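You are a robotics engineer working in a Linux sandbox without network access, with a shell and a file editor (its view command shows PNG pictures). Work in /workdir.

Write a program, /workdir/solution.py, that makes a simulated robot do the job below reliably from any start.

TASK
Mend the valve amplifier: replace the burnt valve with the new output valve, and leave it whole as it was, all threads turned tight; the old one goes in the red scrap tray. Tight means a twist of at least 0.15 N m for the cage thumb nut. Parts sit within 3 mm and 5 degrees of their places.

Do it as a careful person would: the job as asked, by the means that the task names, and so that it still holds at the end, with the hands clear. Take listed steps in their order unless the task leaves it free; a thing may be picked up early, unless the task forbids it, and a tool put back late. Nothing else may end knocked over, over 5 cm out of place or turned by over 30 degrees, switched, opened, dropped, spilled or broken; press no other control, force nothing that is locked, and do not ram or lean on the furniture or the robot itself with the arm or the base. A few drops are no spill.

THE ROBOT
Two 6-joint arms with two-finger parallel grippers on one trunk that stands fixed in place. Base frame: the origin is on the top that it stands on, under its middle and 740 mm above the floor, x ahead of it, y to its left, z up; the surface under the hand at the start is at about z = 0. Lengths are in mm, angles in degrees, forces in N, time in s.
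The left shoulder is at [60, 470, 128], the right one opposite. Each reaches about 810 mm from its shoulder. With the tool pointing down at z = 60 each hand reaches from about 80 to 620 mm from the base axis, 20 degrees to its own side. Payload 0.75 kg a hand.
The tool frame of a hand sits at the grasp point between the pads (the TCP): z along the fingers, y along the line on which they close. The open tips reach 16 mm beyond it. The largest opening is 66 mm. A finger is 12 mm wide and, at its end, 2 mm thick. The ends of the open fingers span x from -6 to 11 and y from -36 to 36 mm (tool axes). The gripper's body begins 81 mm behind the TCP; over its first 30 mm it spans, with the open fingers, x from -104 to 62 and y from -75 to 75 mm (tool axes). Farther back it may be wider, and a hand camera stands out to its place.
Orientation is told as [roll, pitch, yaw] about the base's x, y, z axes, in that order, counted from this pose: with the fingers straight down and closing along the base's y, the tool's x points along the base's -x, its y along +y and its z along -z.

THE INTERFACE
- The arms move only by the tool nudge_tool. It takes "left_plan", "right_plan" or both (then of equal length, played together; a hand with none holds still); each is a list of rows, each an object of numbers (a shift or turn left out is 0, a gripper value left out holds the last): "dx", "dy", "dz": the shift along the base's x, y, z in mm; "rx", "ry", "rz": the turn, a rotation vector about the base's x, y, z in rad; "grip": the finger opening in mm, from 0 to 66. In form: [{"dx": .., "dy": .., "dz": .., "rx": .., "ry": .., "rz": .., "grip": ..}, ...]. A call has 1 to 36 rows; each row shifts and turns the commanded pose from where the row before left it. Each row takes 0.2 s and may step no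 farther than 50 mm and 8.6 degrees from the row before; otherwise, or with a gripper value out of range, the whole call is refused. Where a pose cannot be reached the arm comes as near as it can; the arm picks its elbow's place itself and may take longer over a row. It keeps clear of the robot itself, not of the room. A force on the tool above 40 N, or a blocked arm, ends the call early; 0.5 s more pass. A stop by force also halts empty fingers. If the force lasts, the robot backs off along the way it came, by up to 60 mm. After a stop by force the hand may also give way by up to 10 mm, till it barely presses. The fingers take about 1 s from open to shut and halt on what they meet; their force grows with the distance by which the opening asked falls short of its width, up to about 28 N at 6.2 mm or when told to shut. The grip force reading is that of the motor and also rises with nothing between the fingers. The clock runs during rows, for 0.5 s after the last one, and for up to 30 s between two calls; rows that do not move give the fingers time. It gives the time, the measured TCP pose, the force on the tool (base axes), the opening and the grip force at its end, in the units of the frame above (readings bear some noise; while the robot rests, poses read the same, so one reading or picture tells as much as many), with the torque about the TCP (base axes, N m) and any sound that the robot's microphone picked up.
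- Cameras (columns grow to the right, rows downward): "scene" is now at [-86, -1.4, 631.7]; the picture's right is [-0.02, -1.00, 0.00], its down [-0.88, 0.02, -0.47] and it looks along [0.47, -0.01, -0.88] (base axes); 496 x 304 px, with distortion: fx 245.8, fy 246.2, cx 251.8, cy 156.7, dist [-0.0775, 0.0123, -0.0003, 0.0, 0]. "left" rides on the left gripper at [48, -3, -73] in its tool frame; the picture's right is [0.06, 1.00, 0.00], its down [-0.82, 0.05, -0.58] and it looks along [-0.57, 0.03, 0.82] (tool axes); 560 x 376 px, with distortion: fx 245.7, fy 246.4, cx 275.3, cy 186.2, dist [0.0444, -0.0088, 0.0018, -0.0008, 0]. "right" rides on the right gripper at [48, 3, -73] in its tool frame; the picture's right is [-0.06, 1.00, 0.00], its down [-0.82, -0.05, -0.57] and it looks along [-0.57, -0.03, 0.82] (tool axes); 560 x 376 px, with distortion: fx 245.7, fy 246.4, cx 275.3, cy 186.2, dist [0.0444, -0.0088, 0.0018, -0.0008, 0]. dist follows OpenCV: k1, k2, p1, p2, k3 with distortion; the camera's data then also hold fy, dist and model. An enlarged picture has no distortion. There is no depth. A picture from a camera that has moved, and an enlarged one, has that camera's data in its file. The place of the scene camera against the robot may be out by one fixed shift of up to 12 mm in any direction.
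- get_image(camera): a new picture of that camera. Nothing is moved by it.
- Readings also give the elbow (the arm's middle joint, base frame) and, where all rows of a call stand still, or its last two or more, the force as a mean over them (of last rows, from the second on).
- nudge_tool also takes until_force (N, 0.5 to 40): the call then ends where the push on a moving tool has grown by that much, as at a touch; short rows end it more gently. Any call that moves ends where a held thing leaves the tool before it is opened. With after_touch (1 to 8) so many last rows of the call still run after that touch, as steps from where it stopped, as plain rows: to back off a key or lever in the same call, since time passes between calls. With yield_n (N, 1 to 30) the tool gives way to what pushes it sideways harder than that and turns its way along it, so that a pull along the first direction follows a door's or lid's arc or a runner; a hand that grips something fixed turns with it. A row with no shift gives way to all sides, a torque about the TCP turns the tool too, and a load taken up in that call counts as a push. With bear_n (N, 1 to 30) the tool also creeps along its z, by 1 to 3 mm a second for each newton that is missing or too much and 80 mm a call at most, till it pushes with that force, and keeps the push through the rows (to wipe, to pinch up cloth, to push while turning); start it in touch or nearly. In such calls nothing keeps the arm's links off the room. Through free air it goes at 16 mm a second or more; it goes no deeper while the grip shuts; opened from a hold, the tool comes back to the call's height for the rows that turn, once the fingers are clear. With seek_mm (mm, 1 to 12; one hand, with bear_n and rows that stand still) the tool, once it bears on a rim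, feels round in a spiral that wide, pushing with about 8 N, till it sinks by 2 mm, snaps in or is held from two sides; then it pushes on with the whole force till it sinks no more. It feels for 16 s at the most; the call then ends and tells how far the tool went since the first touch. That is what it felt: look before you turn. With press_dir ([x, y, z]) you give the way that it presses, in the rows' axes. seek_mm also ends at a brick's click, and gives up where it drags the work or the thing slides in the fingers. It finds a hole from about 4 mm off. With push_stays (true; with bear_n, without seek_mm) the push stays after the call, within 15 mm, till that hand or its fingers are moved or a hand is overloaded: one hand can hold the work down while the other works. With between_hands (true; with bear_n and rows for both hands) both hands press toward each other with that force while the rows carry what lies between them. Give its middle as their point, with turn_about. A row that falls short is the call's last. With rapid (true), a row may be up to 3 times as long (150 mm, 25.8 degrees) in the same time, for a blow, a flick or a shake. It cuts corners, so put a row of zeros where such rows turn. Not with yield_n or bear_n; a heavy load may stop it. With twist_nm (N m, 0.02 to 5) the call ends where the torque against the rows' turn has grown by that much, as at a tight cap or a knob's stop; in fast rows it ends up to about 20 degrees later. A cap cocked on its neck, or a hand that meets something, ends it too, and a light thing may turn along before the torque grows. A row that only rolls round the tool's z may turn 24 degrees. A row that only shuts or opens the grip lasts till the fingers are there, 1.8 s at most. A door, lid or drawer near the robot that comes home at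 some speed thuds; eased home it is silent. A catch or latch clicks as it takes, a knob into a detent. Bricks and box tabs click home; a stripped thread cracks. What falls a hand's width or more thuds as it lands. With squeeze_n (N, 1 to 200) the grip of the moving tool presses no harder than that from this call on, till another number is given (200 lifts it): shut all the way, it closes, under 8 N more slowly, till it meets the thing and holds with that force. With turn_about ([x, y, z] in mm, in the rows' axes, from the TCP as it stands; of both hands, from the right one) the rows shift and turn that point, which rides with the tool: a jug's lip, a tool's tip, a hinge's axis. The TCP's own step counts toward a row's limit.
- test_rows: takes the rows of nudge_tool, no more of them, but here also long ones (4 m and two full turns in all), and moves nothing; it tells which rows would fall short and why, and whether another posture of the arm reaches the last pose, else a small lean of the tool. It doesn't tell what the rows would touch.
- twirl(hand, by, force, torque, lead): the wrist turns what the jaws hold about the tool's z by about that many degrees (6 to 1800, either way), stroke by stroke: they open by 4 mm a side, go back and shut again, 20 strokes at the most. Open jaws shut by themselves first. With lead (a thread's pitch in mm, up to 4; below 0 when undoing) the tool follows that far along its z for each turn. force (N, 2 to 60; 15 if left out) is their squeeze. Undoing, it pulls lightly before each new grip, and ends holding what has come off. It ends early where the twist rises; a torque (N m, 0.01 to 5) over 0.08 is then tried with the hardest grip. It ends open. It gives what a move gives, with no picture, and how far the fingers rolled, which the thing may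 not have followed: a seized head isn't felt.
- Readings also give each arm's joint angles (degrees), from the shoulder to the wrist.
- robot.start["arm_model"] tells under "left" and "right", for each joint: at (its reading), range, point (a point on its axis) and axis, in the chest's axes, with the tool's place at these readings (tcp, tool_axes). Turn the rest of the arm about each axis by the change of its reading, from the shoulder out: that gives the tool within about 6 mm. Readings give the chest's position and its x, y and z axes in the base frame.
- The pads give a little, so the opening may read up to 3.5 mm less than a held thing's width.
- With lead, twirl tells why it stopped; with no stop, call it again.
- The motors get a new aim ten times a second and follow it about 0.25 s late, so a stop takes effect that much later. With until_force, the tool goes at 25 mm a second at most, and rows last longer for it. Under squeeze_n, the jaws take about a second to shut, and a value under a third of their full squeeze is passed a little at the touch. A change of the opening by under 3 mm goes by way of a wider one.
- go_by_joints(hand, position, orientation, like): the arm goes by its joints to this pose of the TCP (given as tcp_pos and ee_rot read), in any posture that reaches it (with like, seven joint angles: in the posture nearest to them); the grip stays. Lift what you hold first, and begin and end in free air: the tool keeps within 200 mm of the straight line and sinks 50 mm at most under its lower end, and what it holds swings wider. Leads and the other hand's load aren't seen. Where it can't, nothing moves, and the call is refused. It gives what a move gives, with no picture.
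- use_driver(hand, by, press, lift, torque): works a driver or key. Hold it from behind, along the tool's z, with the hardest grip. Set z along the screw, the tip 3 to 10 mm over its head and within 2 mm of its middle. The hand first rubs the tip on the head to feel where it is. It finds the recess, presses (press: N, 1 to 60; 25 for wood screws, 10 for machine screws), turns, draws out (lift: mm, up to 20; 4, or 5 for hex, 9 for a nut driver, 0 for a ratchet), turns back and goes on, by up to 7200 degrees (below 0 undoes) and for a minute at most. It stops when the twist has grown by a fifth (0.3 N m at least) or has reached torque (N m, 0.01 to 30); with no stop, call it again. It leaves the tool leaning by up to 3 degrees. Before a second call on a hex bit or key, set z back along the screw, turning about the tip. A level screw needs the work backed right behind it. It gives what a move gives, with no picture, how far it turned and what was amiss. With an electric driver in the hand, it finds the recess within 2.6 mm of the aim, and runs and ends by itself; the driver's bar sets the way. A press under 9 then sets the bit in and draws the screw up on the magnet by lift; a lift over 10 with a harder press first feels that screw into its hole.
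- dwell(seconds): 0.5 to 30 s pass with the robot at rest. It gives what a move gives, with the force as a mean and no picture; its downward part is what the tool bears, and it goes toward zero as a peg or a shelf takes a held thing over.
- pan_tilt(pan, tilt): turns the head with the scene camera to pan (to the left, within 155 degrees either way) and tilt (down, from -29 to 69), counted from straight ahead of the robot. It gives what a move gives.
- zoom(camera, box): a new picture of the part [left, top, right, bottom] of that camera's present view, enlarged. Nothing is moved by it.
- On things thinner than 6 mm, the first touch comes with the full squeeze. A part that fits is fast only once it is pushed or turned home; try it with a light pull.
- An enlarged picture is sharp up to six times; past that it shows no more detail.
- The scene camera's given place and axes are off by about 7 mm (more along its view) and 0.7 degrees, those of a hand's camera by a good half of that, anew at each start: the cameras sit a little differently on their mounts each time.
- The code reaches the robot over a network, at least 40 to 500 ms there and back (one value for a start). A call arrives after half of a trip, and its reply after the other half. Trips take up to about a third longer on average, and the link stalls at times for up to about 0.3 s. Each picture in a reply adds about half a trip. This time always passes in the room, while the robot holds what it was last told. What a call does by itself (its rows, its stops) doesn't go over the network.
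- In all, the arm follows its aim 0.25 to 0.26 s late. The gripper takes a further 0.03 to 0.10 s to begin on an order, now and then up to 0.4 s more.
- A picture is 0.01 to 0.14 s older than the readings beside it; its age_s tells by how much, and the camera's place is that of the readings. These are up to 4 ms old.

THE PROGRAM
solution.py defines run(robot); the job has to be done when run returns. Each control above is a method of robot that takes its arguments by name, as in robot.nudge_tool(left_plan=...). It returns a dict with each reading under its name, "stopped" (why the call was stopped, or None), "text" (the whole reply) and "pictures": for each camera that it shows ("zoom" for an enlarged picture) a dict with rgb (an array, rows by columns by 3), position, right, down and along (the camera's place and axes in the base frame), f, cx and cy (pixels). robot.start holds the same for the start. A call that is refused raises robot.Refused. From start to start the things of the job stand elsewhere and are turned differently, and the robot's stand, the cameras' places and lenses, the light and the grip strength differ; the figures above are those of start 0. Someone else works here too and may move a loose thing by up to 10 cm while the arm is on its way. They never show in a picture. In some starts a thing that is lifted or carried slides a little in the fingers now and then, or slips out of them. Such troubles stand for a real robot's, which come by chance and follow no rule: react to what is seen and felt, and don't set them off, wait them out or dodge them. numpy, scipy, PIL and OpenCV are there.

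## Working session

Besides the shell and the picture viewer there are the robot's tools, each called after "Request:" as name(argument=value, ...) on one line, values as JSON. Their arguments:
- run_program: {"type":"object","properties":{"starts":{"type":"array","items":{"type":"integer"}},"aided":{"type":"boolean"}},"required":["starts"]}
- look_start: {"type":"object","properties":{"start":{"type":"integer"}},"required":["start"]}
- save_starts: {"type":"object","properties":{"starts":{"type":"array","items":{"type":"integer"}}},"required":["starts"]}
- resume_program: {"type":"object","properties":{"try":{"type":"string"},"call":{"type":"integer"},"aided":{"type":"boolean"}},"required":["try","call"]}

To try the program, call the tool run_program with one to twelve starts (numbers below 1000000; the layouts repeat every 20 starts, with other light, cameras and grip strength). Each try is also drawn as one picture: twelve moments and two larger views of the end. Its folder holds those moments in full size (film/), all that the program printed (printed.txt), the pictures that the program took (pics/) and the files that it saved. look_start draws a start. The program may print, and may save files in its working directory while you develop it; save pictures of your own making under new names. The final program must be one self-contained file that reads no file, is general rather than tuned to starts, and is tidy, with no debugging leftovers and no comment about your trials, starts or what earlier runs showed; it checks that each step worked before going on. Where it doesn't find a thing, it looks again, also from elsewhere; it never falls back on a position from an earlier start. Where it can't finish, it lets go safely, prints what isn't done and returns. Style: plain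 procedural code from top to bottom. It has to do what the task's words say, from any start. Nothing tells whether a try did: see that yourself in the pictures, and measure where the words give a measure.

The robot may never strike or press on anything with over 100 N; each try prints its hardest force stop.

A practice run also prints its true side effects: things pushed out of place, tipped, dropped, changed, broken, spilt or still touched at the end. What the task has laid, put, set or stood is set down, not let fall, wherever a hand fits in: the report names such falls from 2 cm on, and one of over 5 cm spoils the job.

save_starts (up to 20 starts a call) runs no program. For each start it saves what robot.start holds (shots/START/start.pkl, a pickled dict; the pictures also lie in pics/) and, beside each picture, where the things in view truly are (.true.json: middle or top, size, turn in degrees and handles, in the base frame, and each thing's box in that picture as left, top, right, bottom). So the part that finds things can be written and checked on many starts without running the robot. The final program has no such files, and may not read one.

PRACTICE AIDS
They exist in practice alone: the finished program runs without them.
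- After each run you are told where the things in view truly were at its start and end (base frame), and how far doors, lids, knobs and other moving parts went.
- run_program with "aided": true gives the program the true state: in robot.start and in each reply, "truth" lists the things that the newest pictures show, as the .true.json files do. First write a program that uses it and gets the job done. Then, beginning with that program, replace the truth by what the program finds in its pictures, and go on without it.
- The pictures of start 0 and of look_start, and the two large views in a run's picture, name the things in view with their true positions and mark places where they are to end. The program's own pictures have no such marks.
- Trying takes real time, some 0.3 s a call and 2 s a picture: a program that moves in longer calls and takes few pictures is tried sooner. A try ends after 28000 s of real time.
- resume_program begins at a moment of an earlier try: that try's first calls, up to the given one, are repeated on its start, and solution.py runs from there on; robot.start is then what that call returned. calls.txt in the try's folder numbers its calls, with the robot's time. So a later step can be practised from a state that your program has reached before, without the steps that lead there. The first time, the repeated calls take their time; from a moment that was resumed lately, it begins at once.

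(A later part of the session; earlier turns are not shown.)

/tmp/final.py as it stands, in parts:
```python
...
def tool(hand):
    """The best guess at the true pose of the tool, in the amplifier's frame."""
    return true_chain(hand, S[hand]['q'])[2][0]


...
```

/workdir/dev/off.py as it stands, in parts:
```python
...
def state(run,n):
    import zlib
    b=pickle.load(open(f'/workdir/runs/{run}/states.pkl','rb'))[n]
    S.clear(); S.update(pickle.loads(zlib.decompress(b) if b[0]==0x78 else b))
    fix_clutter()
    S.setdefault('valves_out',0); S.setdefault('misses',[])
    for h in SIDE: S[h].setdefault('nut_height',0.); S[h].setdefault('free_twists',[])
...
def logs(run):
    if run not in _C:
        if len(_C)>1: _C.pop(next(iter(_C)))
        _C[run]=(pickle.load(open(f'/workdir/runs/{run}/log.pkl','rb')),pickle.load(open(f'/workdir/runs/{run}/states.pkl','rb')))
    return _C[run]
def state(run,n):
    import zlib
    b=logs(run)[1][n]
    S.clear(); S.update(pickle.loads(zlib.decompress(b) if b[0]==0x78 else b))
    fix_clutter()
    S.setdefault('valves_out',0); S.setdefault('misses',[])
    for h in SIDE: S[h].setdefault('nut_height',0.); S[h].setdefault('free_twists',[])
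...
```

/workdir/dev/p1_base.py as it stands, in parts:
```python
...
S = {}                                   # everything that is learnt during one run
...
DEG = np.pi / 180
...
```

```bash
cd /workdir; cat > /tmp/a.py <<'E'
exec(open('/workdir/dev/off.py').read())
run='033_start311'
L=logs(run)[0]
for n in list(range(201,224))+list(range(243,252)):
    nm,a,r=L[n-1]; state(run,n); h='left'
    V=tool(h)@S[h]['hold']
    print(n,nm[:5],V[:3,3],'q',S[h]['q']/DEG,'aim-q',(S[h]['aim']-S[h]['q'])/DEG,'sag',S[h]['sag']/DEG)
E
python3 /tmp/a.py; grep -E "settled" runs/033_start311/dbg.txt | awk '{print $1,$3,$4,$5}' | tr '\n' ';' | cut -c1-1500
```

```text
201 get_i [ 2.36 -2.01 87.14] q [66.88 20.62 73.75 -2.02 82.72 65.05] aim-q [-0.08 -2.39  1.64  0.42 -1.37  0.24] sag [ 0.18 -0.7   1.    0.54 -0.68  0.19]
202 nudge [ 0.3  -2.17 79.6 ] q [67.26 20.62 75.19 -2.27 81.31 71.35] aim-q [ 0.39 -2.28  1.67  0.38 -1.41  0.55] sag [ 0.16 -0.79  1.    0.53 -0.76  0.21]
203 nudge [ 0.87 -2.82 79.27] q [67.25 20.58 75.32 -2.31 81.01 71.44] aim-q [-0.13 -2.34  1.54  0.5  -1.17  0.17] sag [ 0.15 -0.86  1.    0.53 -0.8   0.21]
204 nudge [ 1.01 -2.6  79.65] q [67.28 20.51 75.36 -2.41 81.01 71.49] aim-q [-0.18 -2.34  1.5   0.6  -1.23  0.13] sag [ 0.13 -0.9   1.    0.53 -0.85  0.21]
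205 nudge [ 1.01 -2.5  79.85] q [67.28 20.49 75.35 -2.41 81.04 71.48] aim-q [-0.2  -2.35  1.51  0.6  -1.3   0.13] sag [ 0.1  -0.93  1.    0.53 -0.9   0.21]
206 nudge [ 0.75 -1.89 79.88] q [67.24 20.48 75.37 -2.34 81.16 71.43] aim-q [-0.18 -1.92  1.49  0.54 -1.48  0.18] sag [ 0.09 -0.93  1.    0.53 -0.97  0.21]
207 nudge [ 0.84 -1.79 79.98] q [67.22 20.46 75.37 -2.34 81.17 71.42] aim-q [-0.17 -1.9   1.49  0.53 -1.56  0.19] sag [ 0.09 -0.93  1.    0.53 -1.    0.21]
208 get_i [ 1.12 -2.04 79.69] q [67.21 20.47 75.39 -2.35 81.06 71.47] aim-q [-0.16 -1.91  1.48  0.55 -1.44  0.14] sag [ 0.09 -0.93  1.    0.53 -1.    0.21]
209 nudge [ 1.24 -3.98 79.47] q [67.13 20.5  75.39 -2.08 80.67 71.39] aim-q [-0.21 -1.94  1.45  0.58 -1.08 -0.22] sag [ 0.08 -0.93  1.    0.53 -1.    0.18]
210 nudge [ 0.89 -0.89 79.43] q [67.08 20.49 75.41 -2.18 81.26 71.36] aim-q [-0.16 -2.38  1.43  0.57 -1.57  0.1 ] sag [ 0.08 -0.95  1.    0.53 -1.    0.18]
211 nudge [ 2.07 -1.89 79.58] q [66.99 20.45 75.44 -2.17 80.95 71.26] aim-q [ 0.19 -1.92  1.4   0.56 -1.36  0.19] sag [ 0.08 -0.95  1.    0.53 -1.    0.18]
212 nudge [ 1.28 -2.18 79.59] q [67.1  20.45 75.45 -2.18 80.95 71.37] aim-q [ 0.34 -1.91  1.39  0.57 -1.37  0.08] sag [ 0.08 -0.95  1.    0.53 -1.    0.18]
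213 nudge [ 1.28 -2.18 79.59] q [67.1  20.45 75.45 -2.18 80.95 71.37] aim-q [ 0.08 -1.91  1.39  0.57 -1.37  0.08] sag [ 0.08 -0.95  1.    0.53 -1.    0.18]
214 nudge [ 1.18 -2.18 79.69] q [67.11 20.44 75.44 -2.18 80.97 71.38] aim-q [ 0.07 -1.9   1.39  0.57 -1.38  0.07] sag [ 0.08 -0.95  1.    0.53 -1.    0.18]
215 get_i [ 1.18 -2.47 79.59] q [67.11 20.4  75.54 -2.2  80.84 71.43] aim-q [ 0.07 -1.86  1.3   0.59 -1.25  0.02] sag [ 0.08 -0.95  1.    0.53 -1.    0.18]
216 nudge [ 0.97 -1.94 79.71] q [67.12 20.44 75.44 -2.21 81.05 71.4 ] aim-q [ 0.07 -1.35  1.25  0.55 -1.2   0.08] sag [ 0.08 -0.9   1.    0.53 -1.    0.18]
217 nudge [ 0.87 -1.74 79.62] q [67.12 20.4  75.53 -2.21 81.01 71.4 ] aim-q [ 0.07 -1.26  1.16  0.55 -1.26  0.07] sag [ 0.08 -0.83  1.    0.53 -1.    0.18]
218 nudge [ 0.97 -1.74 79.62] q [67.11 20.41 75.52 -2.21 81.02 71.39] aim-q [ 0.08 -1.2   1.18  0.55 -1.26  0.08] sag [ 0.08 -0.76  1.    0.53 -1.    0.18]
219 nudge [ 0.97 -1.74 79.51] q [67.11 20.41 75.53 -2.21 81.   71.39] aim-q [ 0.08 -1.14  1.16  0.55 -1.24  0.08] sag [ 0.08 -0.7   1.    0.53 -1.    0.18]
220 nudge [ 1.19 -2.58 79.41] q [67.11 20.49 75.43 -2.18 80.93 71.38] aim-q [ 0.08 -1.16  1.27  0.52 -1.17  0.09] sag [ 0.08 -0.68  1.    0.53 -1.    0.18]
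221 nudge [ 0.38 -0.75 79.36] q [67.13 20.49 75.43 -2.21 81.33 71.41] aim-q [ 0.06 -1.58  1.26  0.55 -1.48  0.06] sag [ 0.08 -0.68  1.    0.53 -1.    0.18]
222 nudge [ 1.58 -3.5  72.66] q [67.11 20.54 76.66 -2.19 79.33 71.43] aim-q [-0.05 -0.97  1.26  0.52 -1.01  0.05] sag [ 0.08 -0.68  1.    0.53 -1.    0.18]
223 nudge [ 2.37 -4.99 71.42] q [67.09 20.6  76.81 -2.19 78.81 71.41] aim-q [ 0.09 -0.89  1.86  0.52 -1.36  0.06] sag [ 0.08 -0.68  1.    0.53 -1.    0.18]
243 get_i [ 1.02 -1.46 78.42] q [67.06 20.38 75.81 -2.17 80.73 71.43] aim-q [ 0.1  -1.47  1.04  0.68 -0.93  0.03] sag [ 0.05 -0.6   1.    0.54 -1.    0.06]
244 nudge [-0.7  -1.26 78.11] q [67.05 20.36 75.9  -1.83 80.81 71.4 ] aim-q [ 0.06 -1.    0.94  0.41 -1.03  0.01] sag [ 0.05 -0.55  1.    0.5  -1.    0.06]
245 nudge [-0.55 -1.34 77.99] q [67.09 20.36 75.93 -1.93 80.76 71.45] aim-q [ 0.02 -0.95  0.92  0.27 -0.97 -0.05] sag [ 0.05 -0.5   1.    0.48 -1.    0.06]
246 nudge [ 0.92 -0.86 77.78] q [66.9  20.39 75.92 -1.92 80.73 71.26] aim-q [-0.05 -0.93  0.92  0.24 -0.95  0.15] sag [ 0.11 -0.46  1.    0.45 -1.    0.06]
247 nudge [ 0.03 -1.45 77.59] q [67.03 20.43 75.89 -1.92 80.72 71.29] aim-q [ 0.4  -0.94  0.95  0.21 -0.93  0.12] sag [ 0.12 -0.45  1.    0.43 -1.    0.06]
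248 nudge [-0.98  0.62 77.65] q [67.08 20.46 75.83 -1.99 81.25 71.35] aim-q [ 0.36 -1.41  1.02  0.26 -1.47  0.05] sag [ 0.11 -0.45  1.    0.42 -1.    0.06]
249 nudge [ 0.4   0.51 77.8 ] q [67.02 20.43 75.85 -2.14 81.1  71.21] aim-q [-0.11 -1.38  1.    0.5  -1.42  0.19] sag [ 0.12 -0.45  1.    0.42 -1.    0.06]
250 nudge [ 1.27 -2.05 72.52] q [67.07 20.57 76.65 -2.18 79.63 71.29] aim-q [ 0.26 -0.87  1.43  0.53 -1.37  0.11] sag [ 0.12 -0.45  1.    0.42 -1.    0.06]
251 nudge [ 2.45 -4.54 71.34] q [67.06 20.54 76.94 -2.18 78.74 71.28] aim-q [ 0.01 -0.69  1.88  0.59 -1.37  0.12] sag [ 0.12 -0.45  1.    0.42 -1.    0.06]
[21] left 2 0.32;[22] left 0 0.49;[23] left 0 0.20;[27] right 2 0.55;[28] right 0 0.54;[29] right 0 0.41;[69] right 1 0.42;[71] right 1 0.48;[72] right 0 0.53;[82] right 0 1.71;[98] left 2 1.47;[105] left 5 1.03;[108] left 1 1.45;[117] left 1 1.70;[120] left 2 1.31;[137] right 2 1.30;[140] right 2 0.64;[141] right 0 1.00;[184] left 4 1.49;[191] left 5 0.84;[192] left 0 1.10;[207] left 5 2.13;[214] left 5 2.59;[221] left 5 1.08;[235] left 5 1.87;[242] left 5 2.37;[249] left 5 0.87;[263] left 5 2.54;[269] left 5 0.49;[276] left 5 2.34;[290] left 5 2.87;[297] left 5 1.97;[304] left 5 1.25;[318] left 5 1.78;[325] left 5 1.81;[332] left 5 3.05;[345] left 5 1.69;[352] left 5 1.90;[359] left 5 2.04;[372] left 5 2.65;[379] left 5 3.58;[386] left 5 2.48;[399] left 5 2.30;[406] left 5 3.00;[413] left 5 2.88;[419] left 0 1.93;[448] left 1 0.86;[452] left 3 0.25;[453] left 0 0.80;[468] left 5 3.02;[475] left 5 1.35;[482] left 5 3.36;[496] left 5 2.80;[503] left 5 2.10;[510] left 5 2.05;[524] left 5 2.12;[531] left 5 3.26;[538] left 5 2.49;[551] left 5 3.22;[558] left 5 2.65;[565] left 5 2.00;[578] left 5 0.72;[585] left 5 1.85;[599] left 5 2.79;[606] left 5 2.67;[613] left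 5 2.48;[627] left 5 2.22;[634] left 5 1.44;[641] left 5 1.84;[655] left 5 1.38;[660] left 4 0.50;[662] left 1 0.42;[668] left 0 1.96;[699] left 1 1.08;[701] left 1 0.26;[702] left 0 0.47;[715] left 3 0.32;[716] left 0 0.10;[730] left 5 0.30;[731] left 0 0.40;[756] left 5 2.83;[763] left 5 1.86;[766] left 1 2.71;[778] l
```

```bash
cd /workdir; ls; ls dev; wc -l dev/p*.py; cat dev/p1*.py
```

```text
dev
dev_bak1
dev_bak2
dev_bak3
dev_bak4
dev_bak5
dev_bak6
dev_bak7
final.py
mk.py
mont.py
pics
runs
shots
solution.py
start0
ba0.py
ba1.py
core.py
core_v1.py
dbg.py
e1.py
e10.py
e11.py
e12.py
e2.py
e3.py
e4.py
e5.py
e6.py
e7.py
e8.py
e9.py
ed.py
f1.py
f2.py
f3.py
f4.py
f5.py
fin1.py
fin2.pkl
fin2.py
fr1.py
fr2.py
fr3.py
g1.py
h1.py
h2.py
h3.py
h4.py
head.txt
kin1.py
lastscene.py
lib0.py
mock.py
off.py
p1_base.py
p2_arm.py
p3_move.py
p4_see.py
p5_job.py
t1.py
t2.py
trk.py
vt.py
  398 dev/p1_base.py
  174 dev/p2_arm.py
  251 dev/p3_move.py
  297 dev/p4_see.py
  709 dev/p5_job.py
 1829 total
import itertools

import cv2
import numpy as np
from scipy.sparse.csgraph import dijkstra
from scipy.spatial.transform import Rotation as Rot

S = {}                                   # everything that is learnt during one run
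SIDE = {'left': 1, 'right': -1}
OTHER = {'left': 'right', 'right': 'left'}
DEG = np.pi / 180
UP = np.array([0., 0., 1.])
FINGERS_DOWN = np.diag([-1., 1., -1.])
JOINTS = [0, 1, 3, 4, 5, 6]


class Missed(Exception):
    """A step did not work out."""


# ---------------------------------------------------------------- frames

def frame(p=(0, 0, 0), R=np.eye(3)):
    T = np.eye(4)
    T[:3, :3], T[:3, 3] = R, p
    return T


def turn(v):
    return Rot.from_rotvec(np.array(v, float)).as_matrix()


def inv(T):
    return frame(-T[:3, :3].T @ T[:3, 3], T[:3, :3].T)


def put(T, P):
    return np.asarray(P, float) @ T[:3, :3].T + T[:3, 3]


def shifted(T, x, pivot=None):
    """T shifted by x[:3] and turned by the rotation vector x[3:] about the pivot."""
    pivot = T[:3, 3] if pivot is None else pivot
    R = turn(x[3:])
    return frame(pivot + R @ (T[:3, 3] - pivot) + x[:3], R @ T[:3, :3])


def between(A, B):
    """The shift and the turn that take A to B."""
    return np.r_[B[:3, 3] - A[:3, 3], Rot.from_matrix(B[:3, :3] @ A[:3, :3].T).as_rotvec()]


def raised(T, dz):
    return frame(T[:3, 3] + dz * UP, T[:3, :3])


def upright(p, yaw):
    """Tool pose with the fingers straight down."""
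    return frame(p, turn(UP * yaw * DEG) @ FINGERS_DOWN)


def wrap(angle):
    return (angle + 180) % 360 - 180


def yaw_of(T):
    """Turn of a thing, or of a tool that points down, about the vertical."""
    return np.degrees(np.arctan2(-T[0, 1], T[1, 1]))


def spread(mm, degrees):
    return np.diag(np.r_[np.ones(3) * mm, np.ones(3) * np.multiply(degrees, DEG)] ** 2)


def lattice(*axes):
    return np.stack(np.meshgrid(*[np.atleast_1d(a) for a in axes], indexing='ij'), -1).reshape(-1, len(axes)) * 1.


def span(half, step):
    return np.arange(-half, half + step / 2, step)


# ---------------------------------------------------------------- pictures

def make_view(picture):
    R = Rot.from_matrix(np.array([picture['right'], picture['down'], picture['along']], float).T).as_matrix()
    rgb = np.ascontiguousarray(picture['rgb'])
    return dict(T=frame(picture['position'], R), f=np.array([picture['f'], picture.get('fy', picture['f'])]),
                c=np.array([picture['cx'], picture['cy']]), dist=np.array(picture.get('dist', np.zeros(5)), float),
                rgb=rgb, im=16 * np.sqrt(cv2.GaussianBlur(rgb.astype(np.float32), (0, 0), 0.6) + 4),
                hidden=np.zeros(rgb.shape[:2], bool))


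def project(view, P):
    q = (np.asarray(P, float) - view['T'][:3, 3]) @ view['T'][:3, :3]
    depth = np.maximum(q[..., 2], 0.45 * np.hypot(q[..., 0], q[..., 1]) + 1e-6)
    x, y = q[..., 0] / depth, q[..., 1] / depth
    k1, k2, p1, p2, k3 = view['dist']
    r = x * x + y * y
    g = 1 + r * (k1 + r * (k2 + r * k3))
    return np.stack([x * g + 2 * p1 * x * y + p2 * (r + 2 * x * x),
                     y * g + p1 * (r + 2 * y * y) + 2 * p2 * x * y], -1) * view['f'] + view['c']


def sample(image, uv):
    uv = np.asarray(uv, np.float32)
    flat = uv.reshape(-1, uv.shape[-2], 2)
    out = cv2.remap(image, flat[..., 0], flat[..., 1], cv2.INTER_LINEAR, borderMode=cv2.BORDER_REPLICATE)
    return out.reshape(uv.shape[:-1] + image.shape[2:])


def in_sight(view, uv, margin=3):
    h, w = view['hidden'].shape
    u, v = uv[..., 0], uv[..., 1]
    inside = (u > margin) & (u < w - 1 - margin) & (v > margin) & (v < h - 1 - margin)
    return inside & ~view['hidden'][np.clip(v, 0, h - 1).astype(int), np.clip(u, 0, w - 1).astype(int)]


def hide(view, P, margin=4):
    """Leaves out of the view what lies behind the hull of the points P."""
    mask = np.zeros(view['hidden'].shape, np.uint8)
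    cv2.fillConvexPoly(mask, cv2.convexHull(np.round(project(view, P)).astype(np.int32)), 1)
    view['hidden'] = view['hidden'] | (cv2.dilate(mask, np.ones((2 * margin + 1,) * 2)) > 0)


# ---------------------------------------------------------------- shapes: rows of edge points and their directions

def line(a, b, n):
    a, b = np.array(a, float), np.array(b, float)
    t = (np.arange(n) + 0.5) / n
    return np.c_[a + t[:, None] * (b - a), np.tile((b - a) / np.linalg.norm(b - a), (n, 1))]


def ring(centre, r, n, start=0., sweep=360.):
    a = (start + sweep * (np.arange(n) + 0.5) / n) * DEG
    return np.c_[centre[0] + r * np.cos(a), centre[1] + r * np.sin(a), np.full(n, float(centre[2])),
                 -np.sin(a), np.cos(a), np.zeros(n)]


def oblong(x0, x1, y0, y1, z, nx, ny, cut=2):
    return ([line((x, y0 + cut, z), (x, y1 - cut, z), ny) for x in (x0, x1)]
            + [line((x0 + cut, y, z), (x1 - cut, y, z), nx) for y in (y0, y1)])


def corners(box):
    return np.array([[x, y, z] for x in box[0:2] for y in box[2:4] for z in box[4:6]], float)


def unblocked(E, eye, boxes):
    """The edge points that no box (x0, x1, y0, y1, z0, z1) hides from the eye."""
    boxes = np.array(boxes, float)[:, None]
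    d = eye - E[:, :3]
    d = np.where(np.abs(d) < 1e-6, 1e-6, d)
    a, b = (boxes[..., 0::2] + 1.2 - E[:, :3]) / d, (boxes[..., 1::2] - 1.2 - E[:, :3]) / d
    near, far = np.minimum(a, b).max(-1), np.maximum(a, b).min(-1)
    return E[~((near < far) & (far > 0) & (near < 1)).any(0)]


STUD_Y, VALVE_Y, DECK, SLOT_PITCH = 122., 54., 56., 11.
TRANSFORMERS = ((84.45, 114.5, 46.3, 130., DECK, 123.), (84.35, 114.3, -51., 14.8, DECK, 111.))
AMP_BOXES = ((-36, 132, -150, 150, 3, 55), (70, 129, 56, 119, DECK, 114), (72, 125, -43, 6, DECK, 104),
             (88, 112, -97, -73, DECK, 110), (92, 108, -135, -119, DECK, 101)) + TRANSFORMERS
KNOBS = (-52, -36, -135, 10, 12, 42)
SEATS = {'cage': frame((0, 0, DECK)), 'burnt valve': frame((0, 0, 57)), 'new valve': frame((0, 0, 57)),
         'left nut': frame((0, STUD_Y, 58)), 'right nut': frame((0, -STUD_Y, 58))}


def mounted(name):
    return np.array_equal(S['at'].get(name), SEATS.get(name, 0))


def cage_edges():
    E = oblong(-27.1, 27.1, -80.1, 80.1, 96, 12, 36, 5) + oblong(-27.1, 27.1, -80.1, 80.1, 81.1, 8, 24, 5)
    for s in (1, -1):
        E += [line((x, s * 84, 0.6), (x, s * 131, 0.6), 12) for x in (-13.25, 13.25)]
        E.append(line((-9, s * 136.3, 0.6), (9, s * 136.3, 0.6), 6))
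    return np.vstack(E)


def amp_shape(eye):
    """The amplifier, with the parts that are on it now; the origin is on the table under the middle socket."""
    E = oblong(-35.8, 132.5, -150, 150, 55.2, 40, 70) + oblong(-35.8, 132.5, -150, 150, 3.4, 20, 35)
    E += [ring((x, y, DECK), 3.45, 12) for x in (-27.45, 124.15) for y in (-141.25, 141.25)]
    for x0, x1, y0, y1, _, top in TRANSFORMERS:
        E += oblong(x0, x1, y0, y1, top, 7, 18)
        E += [line((x, y, 60), (x, y, top - 2), 10) for x in (x0, x1) for y in (y0, y1)]
    E += [ring((100.3, -84.3, 111.8), 14.6, 24), ring((100.6, -127.3, 102.4), 10.3, 16)]
    boxes = list(AMP_BOXES)
    if mounted('cage'):
        E.append(cage_edges() + [0, 0, DECK, 0, 0, 0])
        boxes.append((-27, 27, -80, 80, DECK, 152))
    else:
        middle = [0] * (mounted('burnt valve') or mounted('new valve'))
        boxes += [(-15, 15, y - 15, y + 15, DECK, 143) for y in [-VALVE_Y, VALVE_Y] + middle]
    for hand, s in SIDE.items():
        if mounted(hand + ' nut'):
            E.append(ring((0, s * STUD_Y, 76.3), 11.9, 32))
            boxes.append((-11, 11, s * STUD_Y - 11, s * STUD_Y + 11, 66, 76))
    return unblocked(np.vstack(E), eye, boxes)


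def cage_shape(eye):
    """The cage with the slots in its top; a slot's near edge is the cleaner one."""
    E = [line((-15, y + side, 96), (15, y + side, 96), 6 if side * (eye[1] - y) > 0 else 2)
         for y in span(66, SLOT_PITCH) for side in (-2, 2)]
    E += [line((-22, y, 96), (22, y, 96), 14) for y in (-80.1, 80.1)]
    return unblocked(np.vstack(E + [cage_edges()]), eye, [(-27, 27, -80, 80, 0, 96)])


def tray_shape(eye):
    E = oblong(-49.7, 49.7, -74.7, 74.7, 34, 24, 36, 12) + oblong(-50, 50, -75, 75, 0, 16, 24, 12)
    return unblocked(np.vstack(E), eye, [(-50, 50, -75, 75, 0, 34)])


def outline(eye, solid):
    """The outline of a convex body that is round about its z, given by its profile (r, z) from the bottom up."""
    far, side, path = np.hypot(eye[0], eye[1]), np.arctan2(eye[1], eye[0]), []
    for (r0, z0), (r1, z1) in zip([(0, solid[0][1])] + solid, solid + [(0, solid[-1][1])]):
        facing = np.arccos(np.clip((r0 * (z1 - z0) + (r1 - r0) * (eye[2] - z0)) / ((z1 - z0) * far + 1e-9), -1, 1))
        path += [(facing, r0, z0), (facing, r1, z1)]
    path = np.array(path)
    way = np.r_[0, np.cumsum(np.hypot(np.diff(path[:, 0]) * path[1:, 1], np.hypot(*np.diff(path[:, 1:], axis=0).T)))]
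    a, r, z = (np.interp(np.arange(1, way[-1], 2)[:, None] + [0, .01], way, column) for column in path.T)
    P = np.vstack([np.dstack([r * np.cos(side + s * a), r * np.sin(side + s * a), z])[np.sin(a[:, 0]) > 1e-6]
                   for s in (1, -1)])
    return np.c_[P[:, 0], 100 * (P[:, 1] - P[:, 0])]


def round_shape(eye, solids, rings):
    """Edges of a thing that is round about its z: the outlines of its solid parts, and rings (r, z) that show on it."""
    E = np.vstack([outline(eye, solid) for solid in solids])
    E = np.vstack([E[~np.isin(E[:, 2], [z for _, z in rings])]] + [ring((0, 0, z), r, 40) for r, z in rings])
    way = (eye - E[:, :3]) / np.linalg.norm(eye - E[:, :3], axis=1)[:, None]
    P = E[:, None, :3] + way[:, None] * np.geomspace(1, 90, 40)[:, None]
    inside = [np.hypot(P[..., 0], P[..., 1]) < np.interp(P[..., 2], *np.array(solid).T[::-1], 0, 0) - 0.4
              for solid in solids]
    return E[~np.any(inside, (0, 2))]


def nut_shape(eye):
    return round_shape(eye, [[(7, 0), (7, 10)], [(11.9, 10.5), (11.9, 18.3)]], [(7, 0), (11.9, 10.5), (11.9, 18.3)])


VALVE_BASE, VALVE_TOP = [(15.9, 14), (15.9, 33)], [(14.75, 74), (13.2, 81), (8.05, 85.7)]


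def valve_shape(eye):
    """The origin is at the tip of the spigot, and the white stripe faces -x. Two discs show through the glass."""
    return round_shape(eye, [VALVE_BASE, [(12.6, 68), (14.75, 72.9)] + VALVE_TOP],
                       [(15.9, 33), (14.4, 33.7), (12.6, 39.65), (12.6, 68), (14.75, 72.9), (8.05, 85.7)])


def burnt_shape(eye):
    """The glass of the burnt valve is brown, under a long white top."""
    return round_shape(eye, [VALVE_BASE, [(14.4, 33.7), (14.4, 63.75)], [(14.75, 63.75)] + VALVE_TOP],
                       [(14.4, 33.7), (14.75, 63.75)])


def finger_shape(gap):
    E = []
    for s in (1, -1):
        E += [line((7.7, s * (gap / 2 + .1), 16), (0.1, s * gap / 2, 15.45), 10),
              line((-0.88, s * (gap / 2 - .05), 15.4), (-22.93, s * (gap / 2 + 6.08), -45), 40)[1:],
              line((8.63, s * (gap / 2 + 1.93), 16), (15.96, s * (gap / 2 + 17.22), -20), 30)[1:]]
    return np.vstack(E)


FINGER_HULL = np.array([[9, 0, 16], [-1, 0, 16], [9, 2, 16], [-28, 7.6, -60], [16, 17.2, -20], [22, 45, -45],
                        [0, 45, -62], [0, 7.6, -62]])


def hoops(*sizes):
    return np.vstack([ring((0, 0, z), r, 8, 22.5)[:, :3] for r, z in sizes])


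# For each kind of thing: its edges, points on its outside, the boxes that it fills and their rounding, the tilts at
# which it can rest and at which it may be set down, the height at which it is gripped, where that point then lies in
# the tool's frame, how far the fingers go down round it, the opening before and after, its weight, the points that
# have to meet their places, and how far one picture can be trusted on its height and tilt.
KINDS = {
    'nut': dict(shape=nut_shape, hull=hoops((7, 0), (12, 10), (12, 19)), boxes=[(-4, 4, -4, 4, 6, 12)], rounding=8,
                tilts=(0, 64, 90, 180), set_downs=(0, 12, 64, 90, 100, 180), grip=14.5, pad=(1.5, 0, 9), depth=20,
                wide=36, width=22.4, weight=0.4, tips=[(0, 0, 0), (0, 0, 10)], trust=0.05),
    'valve': dict(shape=valve_shape, hull=hoops((4, 0), (16, 14), (16, 34), (15, 55), (15, 76), (8, 86)),
                  boxes=[(0, 0, 0, 0, 16, 72)], rounding=16,
                  tilts=(0, 92), set_downs=(0, 92), grip=66, pad=(1.5, 0, 8), depth=36, wide=42, width=27.6, weight=0.4,
                  tips=[(0, 0, 0), (0, 0, 20)], trust=1),
    'cage': dict(shape=cage_shape, hull=np.vstack([lattice((-27, 27), span(80, 32), (0, 48, 96)),
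                                                   lattice((-13, 13), (-136, -110, 110, 136), 0)]),
                 boxes=[(-27, 27, -80, 80, 0, 96), (-13, 13, -136, 136, 0, 2)], rounding=0,
                 tilts=(0,), set_downs=(0,), grip=88.5, pad=(0, 0, 5), depth=27, wide=66, width=53.4, weight=2,
                 tips=[(0, STUD_Y, 0), (0, -STUD_Y, 0)], trust=1),
    'tray': dict(shape=tray_shape, hull=corners((-50, 50, -75, 75, 0, 34)), rounding=0, tilts=(0,), trust=1,
                 boxes=[(-50, 50, -75, 75, 0, 4), (-50, -45, -75, 75, 0, 34), (45, 50, -75, 75, 0, 34),
                        (-50, 50, -75, -70, 0, 34), (-50, 50, 70, 75, 0, 34)])}
KINDS['burnt valve'] = dict(KINDS['valve'], shape=burnt_shape)


def kind(name):
    return KINDS.get(name) or KINDS[name.split()[-1]]


def is_round(name):
    return name.endswith(('nut', 'valve'))


def middle_of(name):
    return kind(name)['hull'][:, 2].max() / 2 * UP


# ---------------------------------------------------------------- fitting shapes to pictures

def picture_edges(view, T, E):
    uv = project(view, put(T, E[:, :3]))
    t = project(view, put(T, E[:, :3] + 0.5 * E[:, 3:])) - uv
    return uv, t / (np.linalg.norm(t, axis=1)[:, None] + 1e-9)


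def nearest_edges(view, T, shape, reach):
    """For each edge point of the shape: the edge next to it in the picture, its normal, and a weight."""
    E = shape(put(inv(T), view['T'][:3, 3]))
    uv, t = picture_edges(view, T, E)
    ok = in_sight(view, uv)
    E, uv, t = E[ok], uv[ok], t[ok]
    n = np.c_[-t[:, 1], t[:, 0]]
    if not len(E):
        return E[:, :3], uv, n, np.zeros(0)
    s = np.arange(-reach - 1.5, reach + 1.51, 0.5)
    profile = sum(sample(view['im'], (uv + k * t)[:, None] + s[None, :, None] * n[:, None]) for k in (-1, 0, 1)) / 3
    g, s = np.linalg.norm(profile[:, 4:] - profile[:, :-4], axis=2) / 2, s[2:-2]
    peak = (g[:, 1:-1] >= g[:, :-2]) & (g[:, 1:-1] > g[:, 2:])
    merit = peak * np.sqrt(g[:, 1:-1]) * np.exp(-0.5 * (s[1:-1] / (0.7 * reach)) ** 2)
    i, k = merit.argmax(1) + 1, np.arange(len(E))
    before, best, after = g[k, i - 1], g[k, i], g[k, i + 1]
    offset = np.clip(s[i] + 0.25 * (before - after) / np.minimum(before - 2 * best + after, -1e-6), -reach, reach)
    return E[:, :3], uv + offset[:, None] * n, n, np.clip((best - 2) / 8, 0, 1) * (merit.max(1) > 0)


def fit(views, shape, T0, cov, pivot=None, reaches=(8, 5, 3, 2, 2), x=np.zeros(6)):
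    """Pose of a shape from its edges in the views, with T0 and cov as what was known before.
    Gives the pose, its step x from T0, the share of edges that match, and the information of the pictures."""
    L = np.linalg.cholesky(cov + spread(1e-4, 1e-4))
    z = np.linalg.solve(L, x)
    for reach in reaches:
        found = [(view,) + nearest_edges(view, shifted(T0, L @ z, pivot), shape, reach) for view in views]
        weight = np.concatenate([f[4] for f in found])
        if len(weight) < 12:
            return dict(T=T0, x=np.zeros(6), score=0., count=0, info=np.zeros((6, 6)))

        def misses(step):
            T = shifted(T0, step, pivot)
            return np.concatenate([((project(v, put(T, P)) - uv) * n).sum(1) for v, P, uv, n, _ in found])

        for _ in range(3):
            r = misses(L @ z)
            J = np.stack([(misses(L @ z + e * h) - r) / h for e, h in zip(np.eye(6), [.01] * 3 + [1e-4] * 3)], 1)
            W = weight / (1 + (r / (0.25 * reach)) ** 2) ** 2 / 2
            info = J.T @ (J * W[:, None])
            z = z - np.linalg.solve(L.T @ info @ L + np.eye(6), L.T @ J.T @ (W * r) + z)
    match = weight * np.exp(-misses(L @ z) ** 2)
    return dict(T=shifted(T0, L @ z, pivot), x=L @ z, score=match.mean(), count=len(weight), info=info)


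def edge_maps(view):
    """For twelve directions: how much of an edge of that direction lies near each pixel."""
    im = cv2.GaussianBlur(view['im'], (0, 0), 0.8)
    gx, gy = cv2.Sobel(im, -1, 1, 0) / 8, cv2.Sobel(im, -1, 0, 1) / 8
    maps = []
    for a in np.arange(12) * np.pi / 12:
        along = np.linalg.norm(gx * np.cos(a) + gy * np.sin(a), axis=2)
        across = np.linalg.norm(gy * np.cos(a) - gx * np.sin(a), axis=2)
        m = np.clip((across - 2 * along - 1) / 5, 0, 1).astype(np.float32)
        m[view['hidden']] = 0.1
        m = cv2.GaussianBlur(cv2.dilate(m, np.ones((3, 3))), (0, 0), 1.5)
        maps.append(m - 0.5 * cv2.GaussianBlur(m, (0, 0), 12))
    return np.pad(np.array(maps), ((0, 0), (1, 1), (1, 1)))


def best_steps(view, shape, T0, steps, pivot, apart, n, maps=None):
    """The n steps from T0, a way apart, at which the shape lies best on the picture's edges, each with its merit."""
    maps = edge_maps(view) if maps is None else maps
    E = shape(put(inv(T0), view['T'][:3, 3]))
    E = E[::len(E) // 200 + 1]
    P, D = put(T0, E[:, :3]) - pivot, E[:, 3:] @ T0[:3, :3].T
    merit = []
    for part in np.array_split(steps, len(steps) // 1500 + 1):
        R = Rot.from_rotvec(part[:, 3:]).as_matrix().transpose(0, 2, 1)
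        Q = P @ R + pivot + part[:, None, :3]
        uv = project(view, Q)
        t = project(view, Q + 0.5 * D @ R) - uv
        way = np.round(np.arctan2(t[..., 1], t[..., 0]) * 12 / np.pi).astype(int) % 12
        merit.append(maps[way, np.clip(uv[..., 1] + 1.5, 0, maps.shape[1] - 1).astype(int),
                          np.clip(uv[..., 0] + 1.5, 0, maps.shape[2] - 1).astype(int)].sum(1) / np.sqrt(len(E) + 1))
    merit, best = np.concatenate(merit), []
    for _ in range(n):
        best.append((merit.max(), steps[merit.argmax()]))
        merit[np.linalg.norm((steps - best[-1][1]) / apart, axis=1) < 1] = -np.inf
    return best
```

```bash
cd /workdir; cat dev/p3_move.py
```

```text
# ---------------------------------------------------------------- moving the soft arms

GIVE = 1 / np.array([43, 265, 227, 10, 37, 10.4])               # of each joint, in rad for a N m
FRICTION = np.array([.26, .45, .42, .1, .1, .3]) * DEG          # how far a joint trails its aim
ARM_WEIGHT = np.array([0, 9, 9, 0, 0, 0])                       # what the motors leave uncarried, in N at the tool
TOO_FINE = np.array([.02, .06, .08, .1, .1, .15]) * DEG         # turns that are not worth trying
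ROLL = np.eye(6)[5]


def aims_for(hand, Q, way=0., push=0.):
    """What to command for the joints to stop at Q, having turned that way, while the tool pushes down."""
    axes, points, T = chain(hand, Q)
    lever = np.cross(axes, T[:, None, :3, 3] - points)[..., 2] / 1000
    load = kind(S[hand]['held'])['weight'] if S[hand]['held'] else 0
    return Q + S[hand]['sag'] + FRICTION * way + GIVE * lever * (ARM_WEIGHT + load - push)


def rows_of(hand, plan):
    """Rows for a plan, which is a list of (joint angles, opening or None), each with the aim that it leads to."""
    rows, last = [], S[hand]['aim']
    for aim, opening in plan:
        step = between(*chain(hand, [last, aim])[2])
        most = 23.5 if np.array_equal(aim[:5], last[:5]) else 8.2
        n = int(1 + max(np.linalg.norm(step[:3]) / 47, np.linalg.norm(step[3:]) / DEG / most))
        aims = [last + (aim - last) * k / n for k in range(n)] + [aim]
        poses = chain(hand, aims)[2]
        for k in range(n):
            row = dict(zip(('dx', 'dy', 'dz', 'rx', 'ry', 'rz'), between(poses[k], poses[k + 1]).round(7).tolist()))
            rows.append((row if opening is None else dict(row, grip=float(opening)), aims[k + 1]))
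        last = aim
    return rows


def play(plans, **options):
    """Plays the plans of one hand or of both, and checks that nothing was hit or lost."""
    rows = {hand: rows_of(hand, plan) for hand, plan in plans.items()}
    n = max(map(len, rows.values()))
    for k in range(0, n, 36):
        parts = {hand: (r + [({'dx': 0.}, r[-1][1])] * (n - len(r)))[k:k + 36] for hand, r in rows.items()}
        reply = call('nudge_tool', **{h + '_plan': [row for row, _ in part] for h, part in parts.items()}, **options)
        trouble = reply['stopped'] or 'out of reach' in reply['text'] and 'a pose is out of reach'
        for hand, part in parts.items():
            S[hand]['aim'] = aims_for(hand, S[hand]['q'])[0] if trouble else part[-1][1]
        for hand in plans:
            name = S[hand]['held']
            if name and gap(hand) < 0.6 * kind(name)['width']:
                S['at'][name], S[hand]['held'] = tool(hand) @ S[hand]['hold'], None
                S['lost'].add(name)
                raise Missed(f'the {name} slipped out of the fingers')
        if trouble:
            raise Missed(trouble)
    return reply


def set_grip(hand, opening, **options):
    return play({hand: [(S[hand]['aim'], opening)]}, **options)


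def relax(hand, push=0.):
    """Takes the aim back to where the arm is, so that it no longer presses on what it touches."""
    play({hand: [(aims_for(hand, S[hand]['q'], push=push)[0], None)]})


def follow(hand, Q, opening=None, push=None):
    """Goes through the joint angles Q, a row for each. Without a push the way is free, and the arm's sag is learnt."""
    H = S[hand]
    way = np.clip(np.diff(np.vstack([H['q'], Q]), axis=0) / TOO_FINE * 2, -1, 1) * (abs(Q - H['q']) > TOO_FINE).any(0)
    aims = aims_for(hand, Q, way, (push or 0) * np.linspace(0, 1, len(Q) + 1)[1:, None])
    play({hand: [(aim, opening) for aim in aims] + [(aims[-1], None)]})
    if push is None:
        gain = np.array([.35, .5, .3, .2, .15, .2]) * abs(way[-1])
        H['sag'] = np.clip(H['sag'] + gain * np.clip(Q[-1] - H['q'], -.5 * DEG, .5 * DEG), -DEG, DEG)


def move(hand, T, pace=8., opening=None, push=None):
    """Moves the tool straight to T, by so many mm a row."""
    start, Q = tool(hand), [S[hand]['q']]
    step = between(start, T)
    n = int(1 + max(np.linalg.norm(step[:3]) / pace, np.linalg.norm(step[3:]) / DEG / 4))
    for k in range(1, n + 1):
        Q.append(solve(hand, shifted(start, step * k / n), Q[-1]))
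        if Q[-1] is None:
            raise Missed(f'the {hand} hand cannot reach')
    follow(hand, np.array(Q[1:]), opening, push)


def stray(hand, T):
    """How far the fingertips, or the tips of what they hold, are from their places for T. Height counts little."""
    H = S[hand]
    P = put(H['hold'], kind(H['held'])['tips']) if H['held'] else [(0, 20, 10), (0, -20, 10)]
    return np.linalg.norm((put(tool(hand), P) - put(T, P)) * [1, 1, 0.2], axis=1).max()


def settle(hand, T, within=0.6, tries=6):
    """Brings the tool to T exactly."""
    for _ in range(tries):
        if stray(hand, T) < within:
            break
        move(hand, T)
    dbg('settled', hand, _, stray(hand, T), between(tool(hand), T) * [1, 1, 1, 57, 57, 57])


def touch_down(hand, T, heights):
    """Lowers the tool to these heights over T in turn, till it is held up. Tells how far above T it is."""
    for height in heights:
        move(hand, raised(T, height), 2, push=0)
        if tool(hand)[2, 3] - T[2, 3] - height > 5:
            break
    dbg('touched', hand, height, between(tool(hand), T) * [1, 1, 1, 57, 57, 57], S['now'][hand + '_force'])
    return tool(hand)[2, 3] - T[2, 3]


# ---------------------------------------------------------------- keeping clear of things

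BODY_BOXES = ((-30, 30, -75, 75, -111, -81), (-104, -30, -25, 25, -140, -81), (36, 62, -21, 21, -120, -60),
              (-32, 32, -32, 32, -230, -111))
EASY_RANGE = np.array([(-170, 170), (-100, 66), (33, 152), (-70, 70), (25, 120), (-163, 163)]) * DEG
FULL_RANGE = np.array([(-174, 174), (-103, 69), (18, 160), (-80, 80), (15, 125), (-173, 173)]) * DEG
BODY_POINTS = np.vstack([lattice(*[np.linspace(a, b, 2 + (b - a) // 32) for a, b in zip(box[0::2], box[1::2])])
                         for box in BODY_BOXES])
FINGER_POINTS = np.vstack([FINGER_HULL] + [line(FINGER_HULL[a], FINGER_HULL[b], 4)[:, :3]
                                           for a, b in ((1, 3), (0, 7), (2, 4), (2, 6), (4, 5), (1, 6))])


def obstacles(hand, ignore):
    """Rows of (pose, box, rounding): the amplifier, the robot's trunk and shoulders, the other hand, loose things."""
    amp, base = np.eye(4), inv(S['amp'])
    found = [(amp, box, 0) for box in AMP_BOXES + (KNOBS,)]
    found += [(amp, (0, 0, y, y, DECK, 128), 16) for y in (-VALVE_Y, VALVE_Y)]
    found += [(amp, (0, 0, y, y, DECK, 63), 3) for y in (-STUD_Y, STUD_Y)]
    found += [(base, (0, 0, 0, 0, 0, 85), 55), (base @ frame((5, 0, 0), turn((0, -0.2, 0))), (0, 0, 0, 0, 0, 700), 29)]
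    found += [(base, (20, 60, y, y, -100, 60), 95) for y in (-470, 470)]
    found += [(tool(OTHER[hand]), box, 0) for box in BODY_BOXES + ((-20, 20, -45, 45, -81, 16),)]
    for name, T in S['at'].items():
        if name not in ignore and name not in S['lost']:
            found += [(T, box, kind(name)['rounding']) for box in kind(name)['boxes']]
    return found


def room(P, blocks):
    """How far each of the points P is from the nearest obstacle, or from what else stands on the table."""
    nearest = clutter_distance(P)
    for T, box, rounding in blocks:
        Q = put(inv(T), P)
        d = np.maximum(np.array(box[0::2]) - Q, Q - np.array(box[1::2]))
        nearest = np.minimum(nearest, np.linalg.norm(np.maximum(d, 0), axis=-1) + np.minimum(d.max(-1), 0) - rounding)
    return nearest


def clearance(hand, Q, opening, ignore=(), carried=np.zeros((0, 3)), floor=0.):
    """For rows of joint angles: the least room round the gripper, the forearm and the carried points."""
    _, joints, T = true_chain(hand, Q)
    finger, blocks = FINGER_POINTS + [0, opening / 2, 0], obstacles(hand, ignore)
    P = np.vstack([finger, finger * [1, -1, 1], BODY_POINTS, carried]) @ T[:, :3, :3].transpose(0, 2, 1)
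    forearm = joints[:, 4, None] + np.linspace(0, 1, 8)[:, None] * (joints[:, 2] - joints[:, 4])[:, None]
    P += T[:, None, :3, 3]
    return np.min([room(P, blocks).min(1), P[..., 2].min(1) - floor, room(forearm, blocks).min(1) - 40], 0)


def posture(hand, T, limits=EASY_RANGE):
    """Joint angles within the limits that bring the tool to T; or None."""
    arm, q = S[hand]['model'], np.array([0, 15, 75, 0, 90, 0]) * DEG
    out, was = put(S['amp'] @ T, (0, 0, -200)) - arm['point'][1], reading(hand, q)[:3, 3] - arm['point'][1]
    if not 230 < np.linalg.norm(out) < 615:
        return None
    q[0] = arm['axis'][0, 2] * wrap((np.arctan2(out[1], out[0]) - np.arctan2(was[1], was[0])) / DEG) * DEG
    axes, _, now = (part[0] for part in true_chain(hand, q))
    q[5] = np.arctan2(axes[5] @ np.cross(now[:3, 1], T[:3, 1]), now[:3, 1] @ T[:3, 1])
    q = solve(hand, T, q)
    if q is None:
        return None
    q[5] = wrap(q[5] / DEG) * DEG
    return q if (np.clip(q, *limits.T) == q).all() else None


def fits_at(hand, poses, opening, ignore=(), margin=4.):
    """Whether the hand reaches all these poses and has that much room there. Only the table may be nearer."""
    Q = []
    for T in poses:
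        Q.append(posture(hand, T))
        if Q[-1] is None or abs(Q[-1][5] - Q[0][5]) > 2:
            return False
        if clearance(hand, Q[-1], opening, ignore, floor=1 - margin)[0] < margin:
            return False
    return True


def eased(hand, stops, pace):
    """Joint angles, row by row, that lead gently from stop to stop."""
    Q = []
    for a, b in zip(stops, stops[1:]):
        far = np.linalg.norm(between(*chain(hand, [a, b])[2])[:3])
        t = np.linspace(0, 1, int(2 + 1.5 * max(far / pace, np.abs(b - a).max() / DEG / 7)))[1:, None]
        Q.append(a + (b - a) * t * t * (3 - 2 * t))
    return np.vstack(Q)


def way_points(hand, goal, top):
    """Joint angles for places round the two ends of a way and round its middle, up to well over the height top."""
    found = []
    for q, wide in ((S[hand]['q'], 70), (goal, 70), ((S[hand]['q'] + goal) / 2, 140)):
        T = true_chain(hand, q)[2][0]
        heights = np.r_[np.arange(top - 60, T[2, 3], -60), top + np.array([0, 35, 80, 140])]
        found += [solve(hand, frame(T[:3, 3] * [1, 1, 0] + shift, T[:3, :3]), q)
                  for shift in lattice(span(wide, 70), span(wide, 70), heights)]
    return [q for q in found if q is not None and (np.clip(q, *FULL_RANGE.T) == q).all()]


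def clear_way(hand, goal, opening, margin):
    """The stops of a short way to the joint angles goal that keeps that margin, but for its tight ends; or None."""
    H = S[hand]
    carried = put(H['hold'], kind(H['held'])['hull']) if H['held'] else np.zeros((0, 3))
    stops = np.array([H['q'], goal])
    ends, at_ends = true_chain(hand, stops)[2][:, :3, 3], clearance(hand, stops, opening, carried=carried)

    def is_clear(Q):
        far = np.linalg.norm(true_chain(hand, Q)[2][:, None, :3, 3] - ends, axis=2)
        return clearance(hand, Q, opening, carried=carried) > np.minimum((at_ends + 0.2 * far).min(1) - 2, margin)

    if not is_clear(eased(hand, stops, 18)).all():
        more = np.array(way_points(hand, goal, ends[:, 2].max()) + [goal])
        stops = np.vstack([stops, more[is_clear(more)]])
    places = np.c_[true_chain(hand, stops)[2][:, :3, 3], 60 * stops]
    cost, checked = 30 + np.linalg.norm(places[:, None] - places, axis=2), set()
    for _ in range(1500):
        onward, way = dijkstra(cost, indices=1, return_predecessors=True)[1], [0]
        if onward[0] < 0:
            break
        while way[-1] != 1:
            way.append(onward[way[-1]])
        for a, b in zip(way, way[1:]):
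            if (a, b) not in checked and not is_clear(eased(hand, stops[[a, b]], 18)).all():
                cost[a, b] = cost[b, a] = np.inf
                break
            checked.add((a, b))
        else:
            dbg('travel', hand, _, places[way[1:], :3].round().tolist(), 'ends', at_ends, margin)
            return stops[way]
    return None


def travel(hand, T, opening=None):
    """Goes to T by a short way that is clear."""
    goal = posture(hand, T, FULL_RANGE)
    if goal is None:
        raise Missed(f'the {hand} hand cannot reach')
    for margin in (14, 3):
        stops = clear_way(hand, goal, max(gap(hand), opening or 0), margin)
        if stops is not None:
            return follow(hand, eased(hand, stops, 20 if S[hand]['held'] else 32), opening)
    raise Missed(f'the {hand} hand finds no clear way')
```

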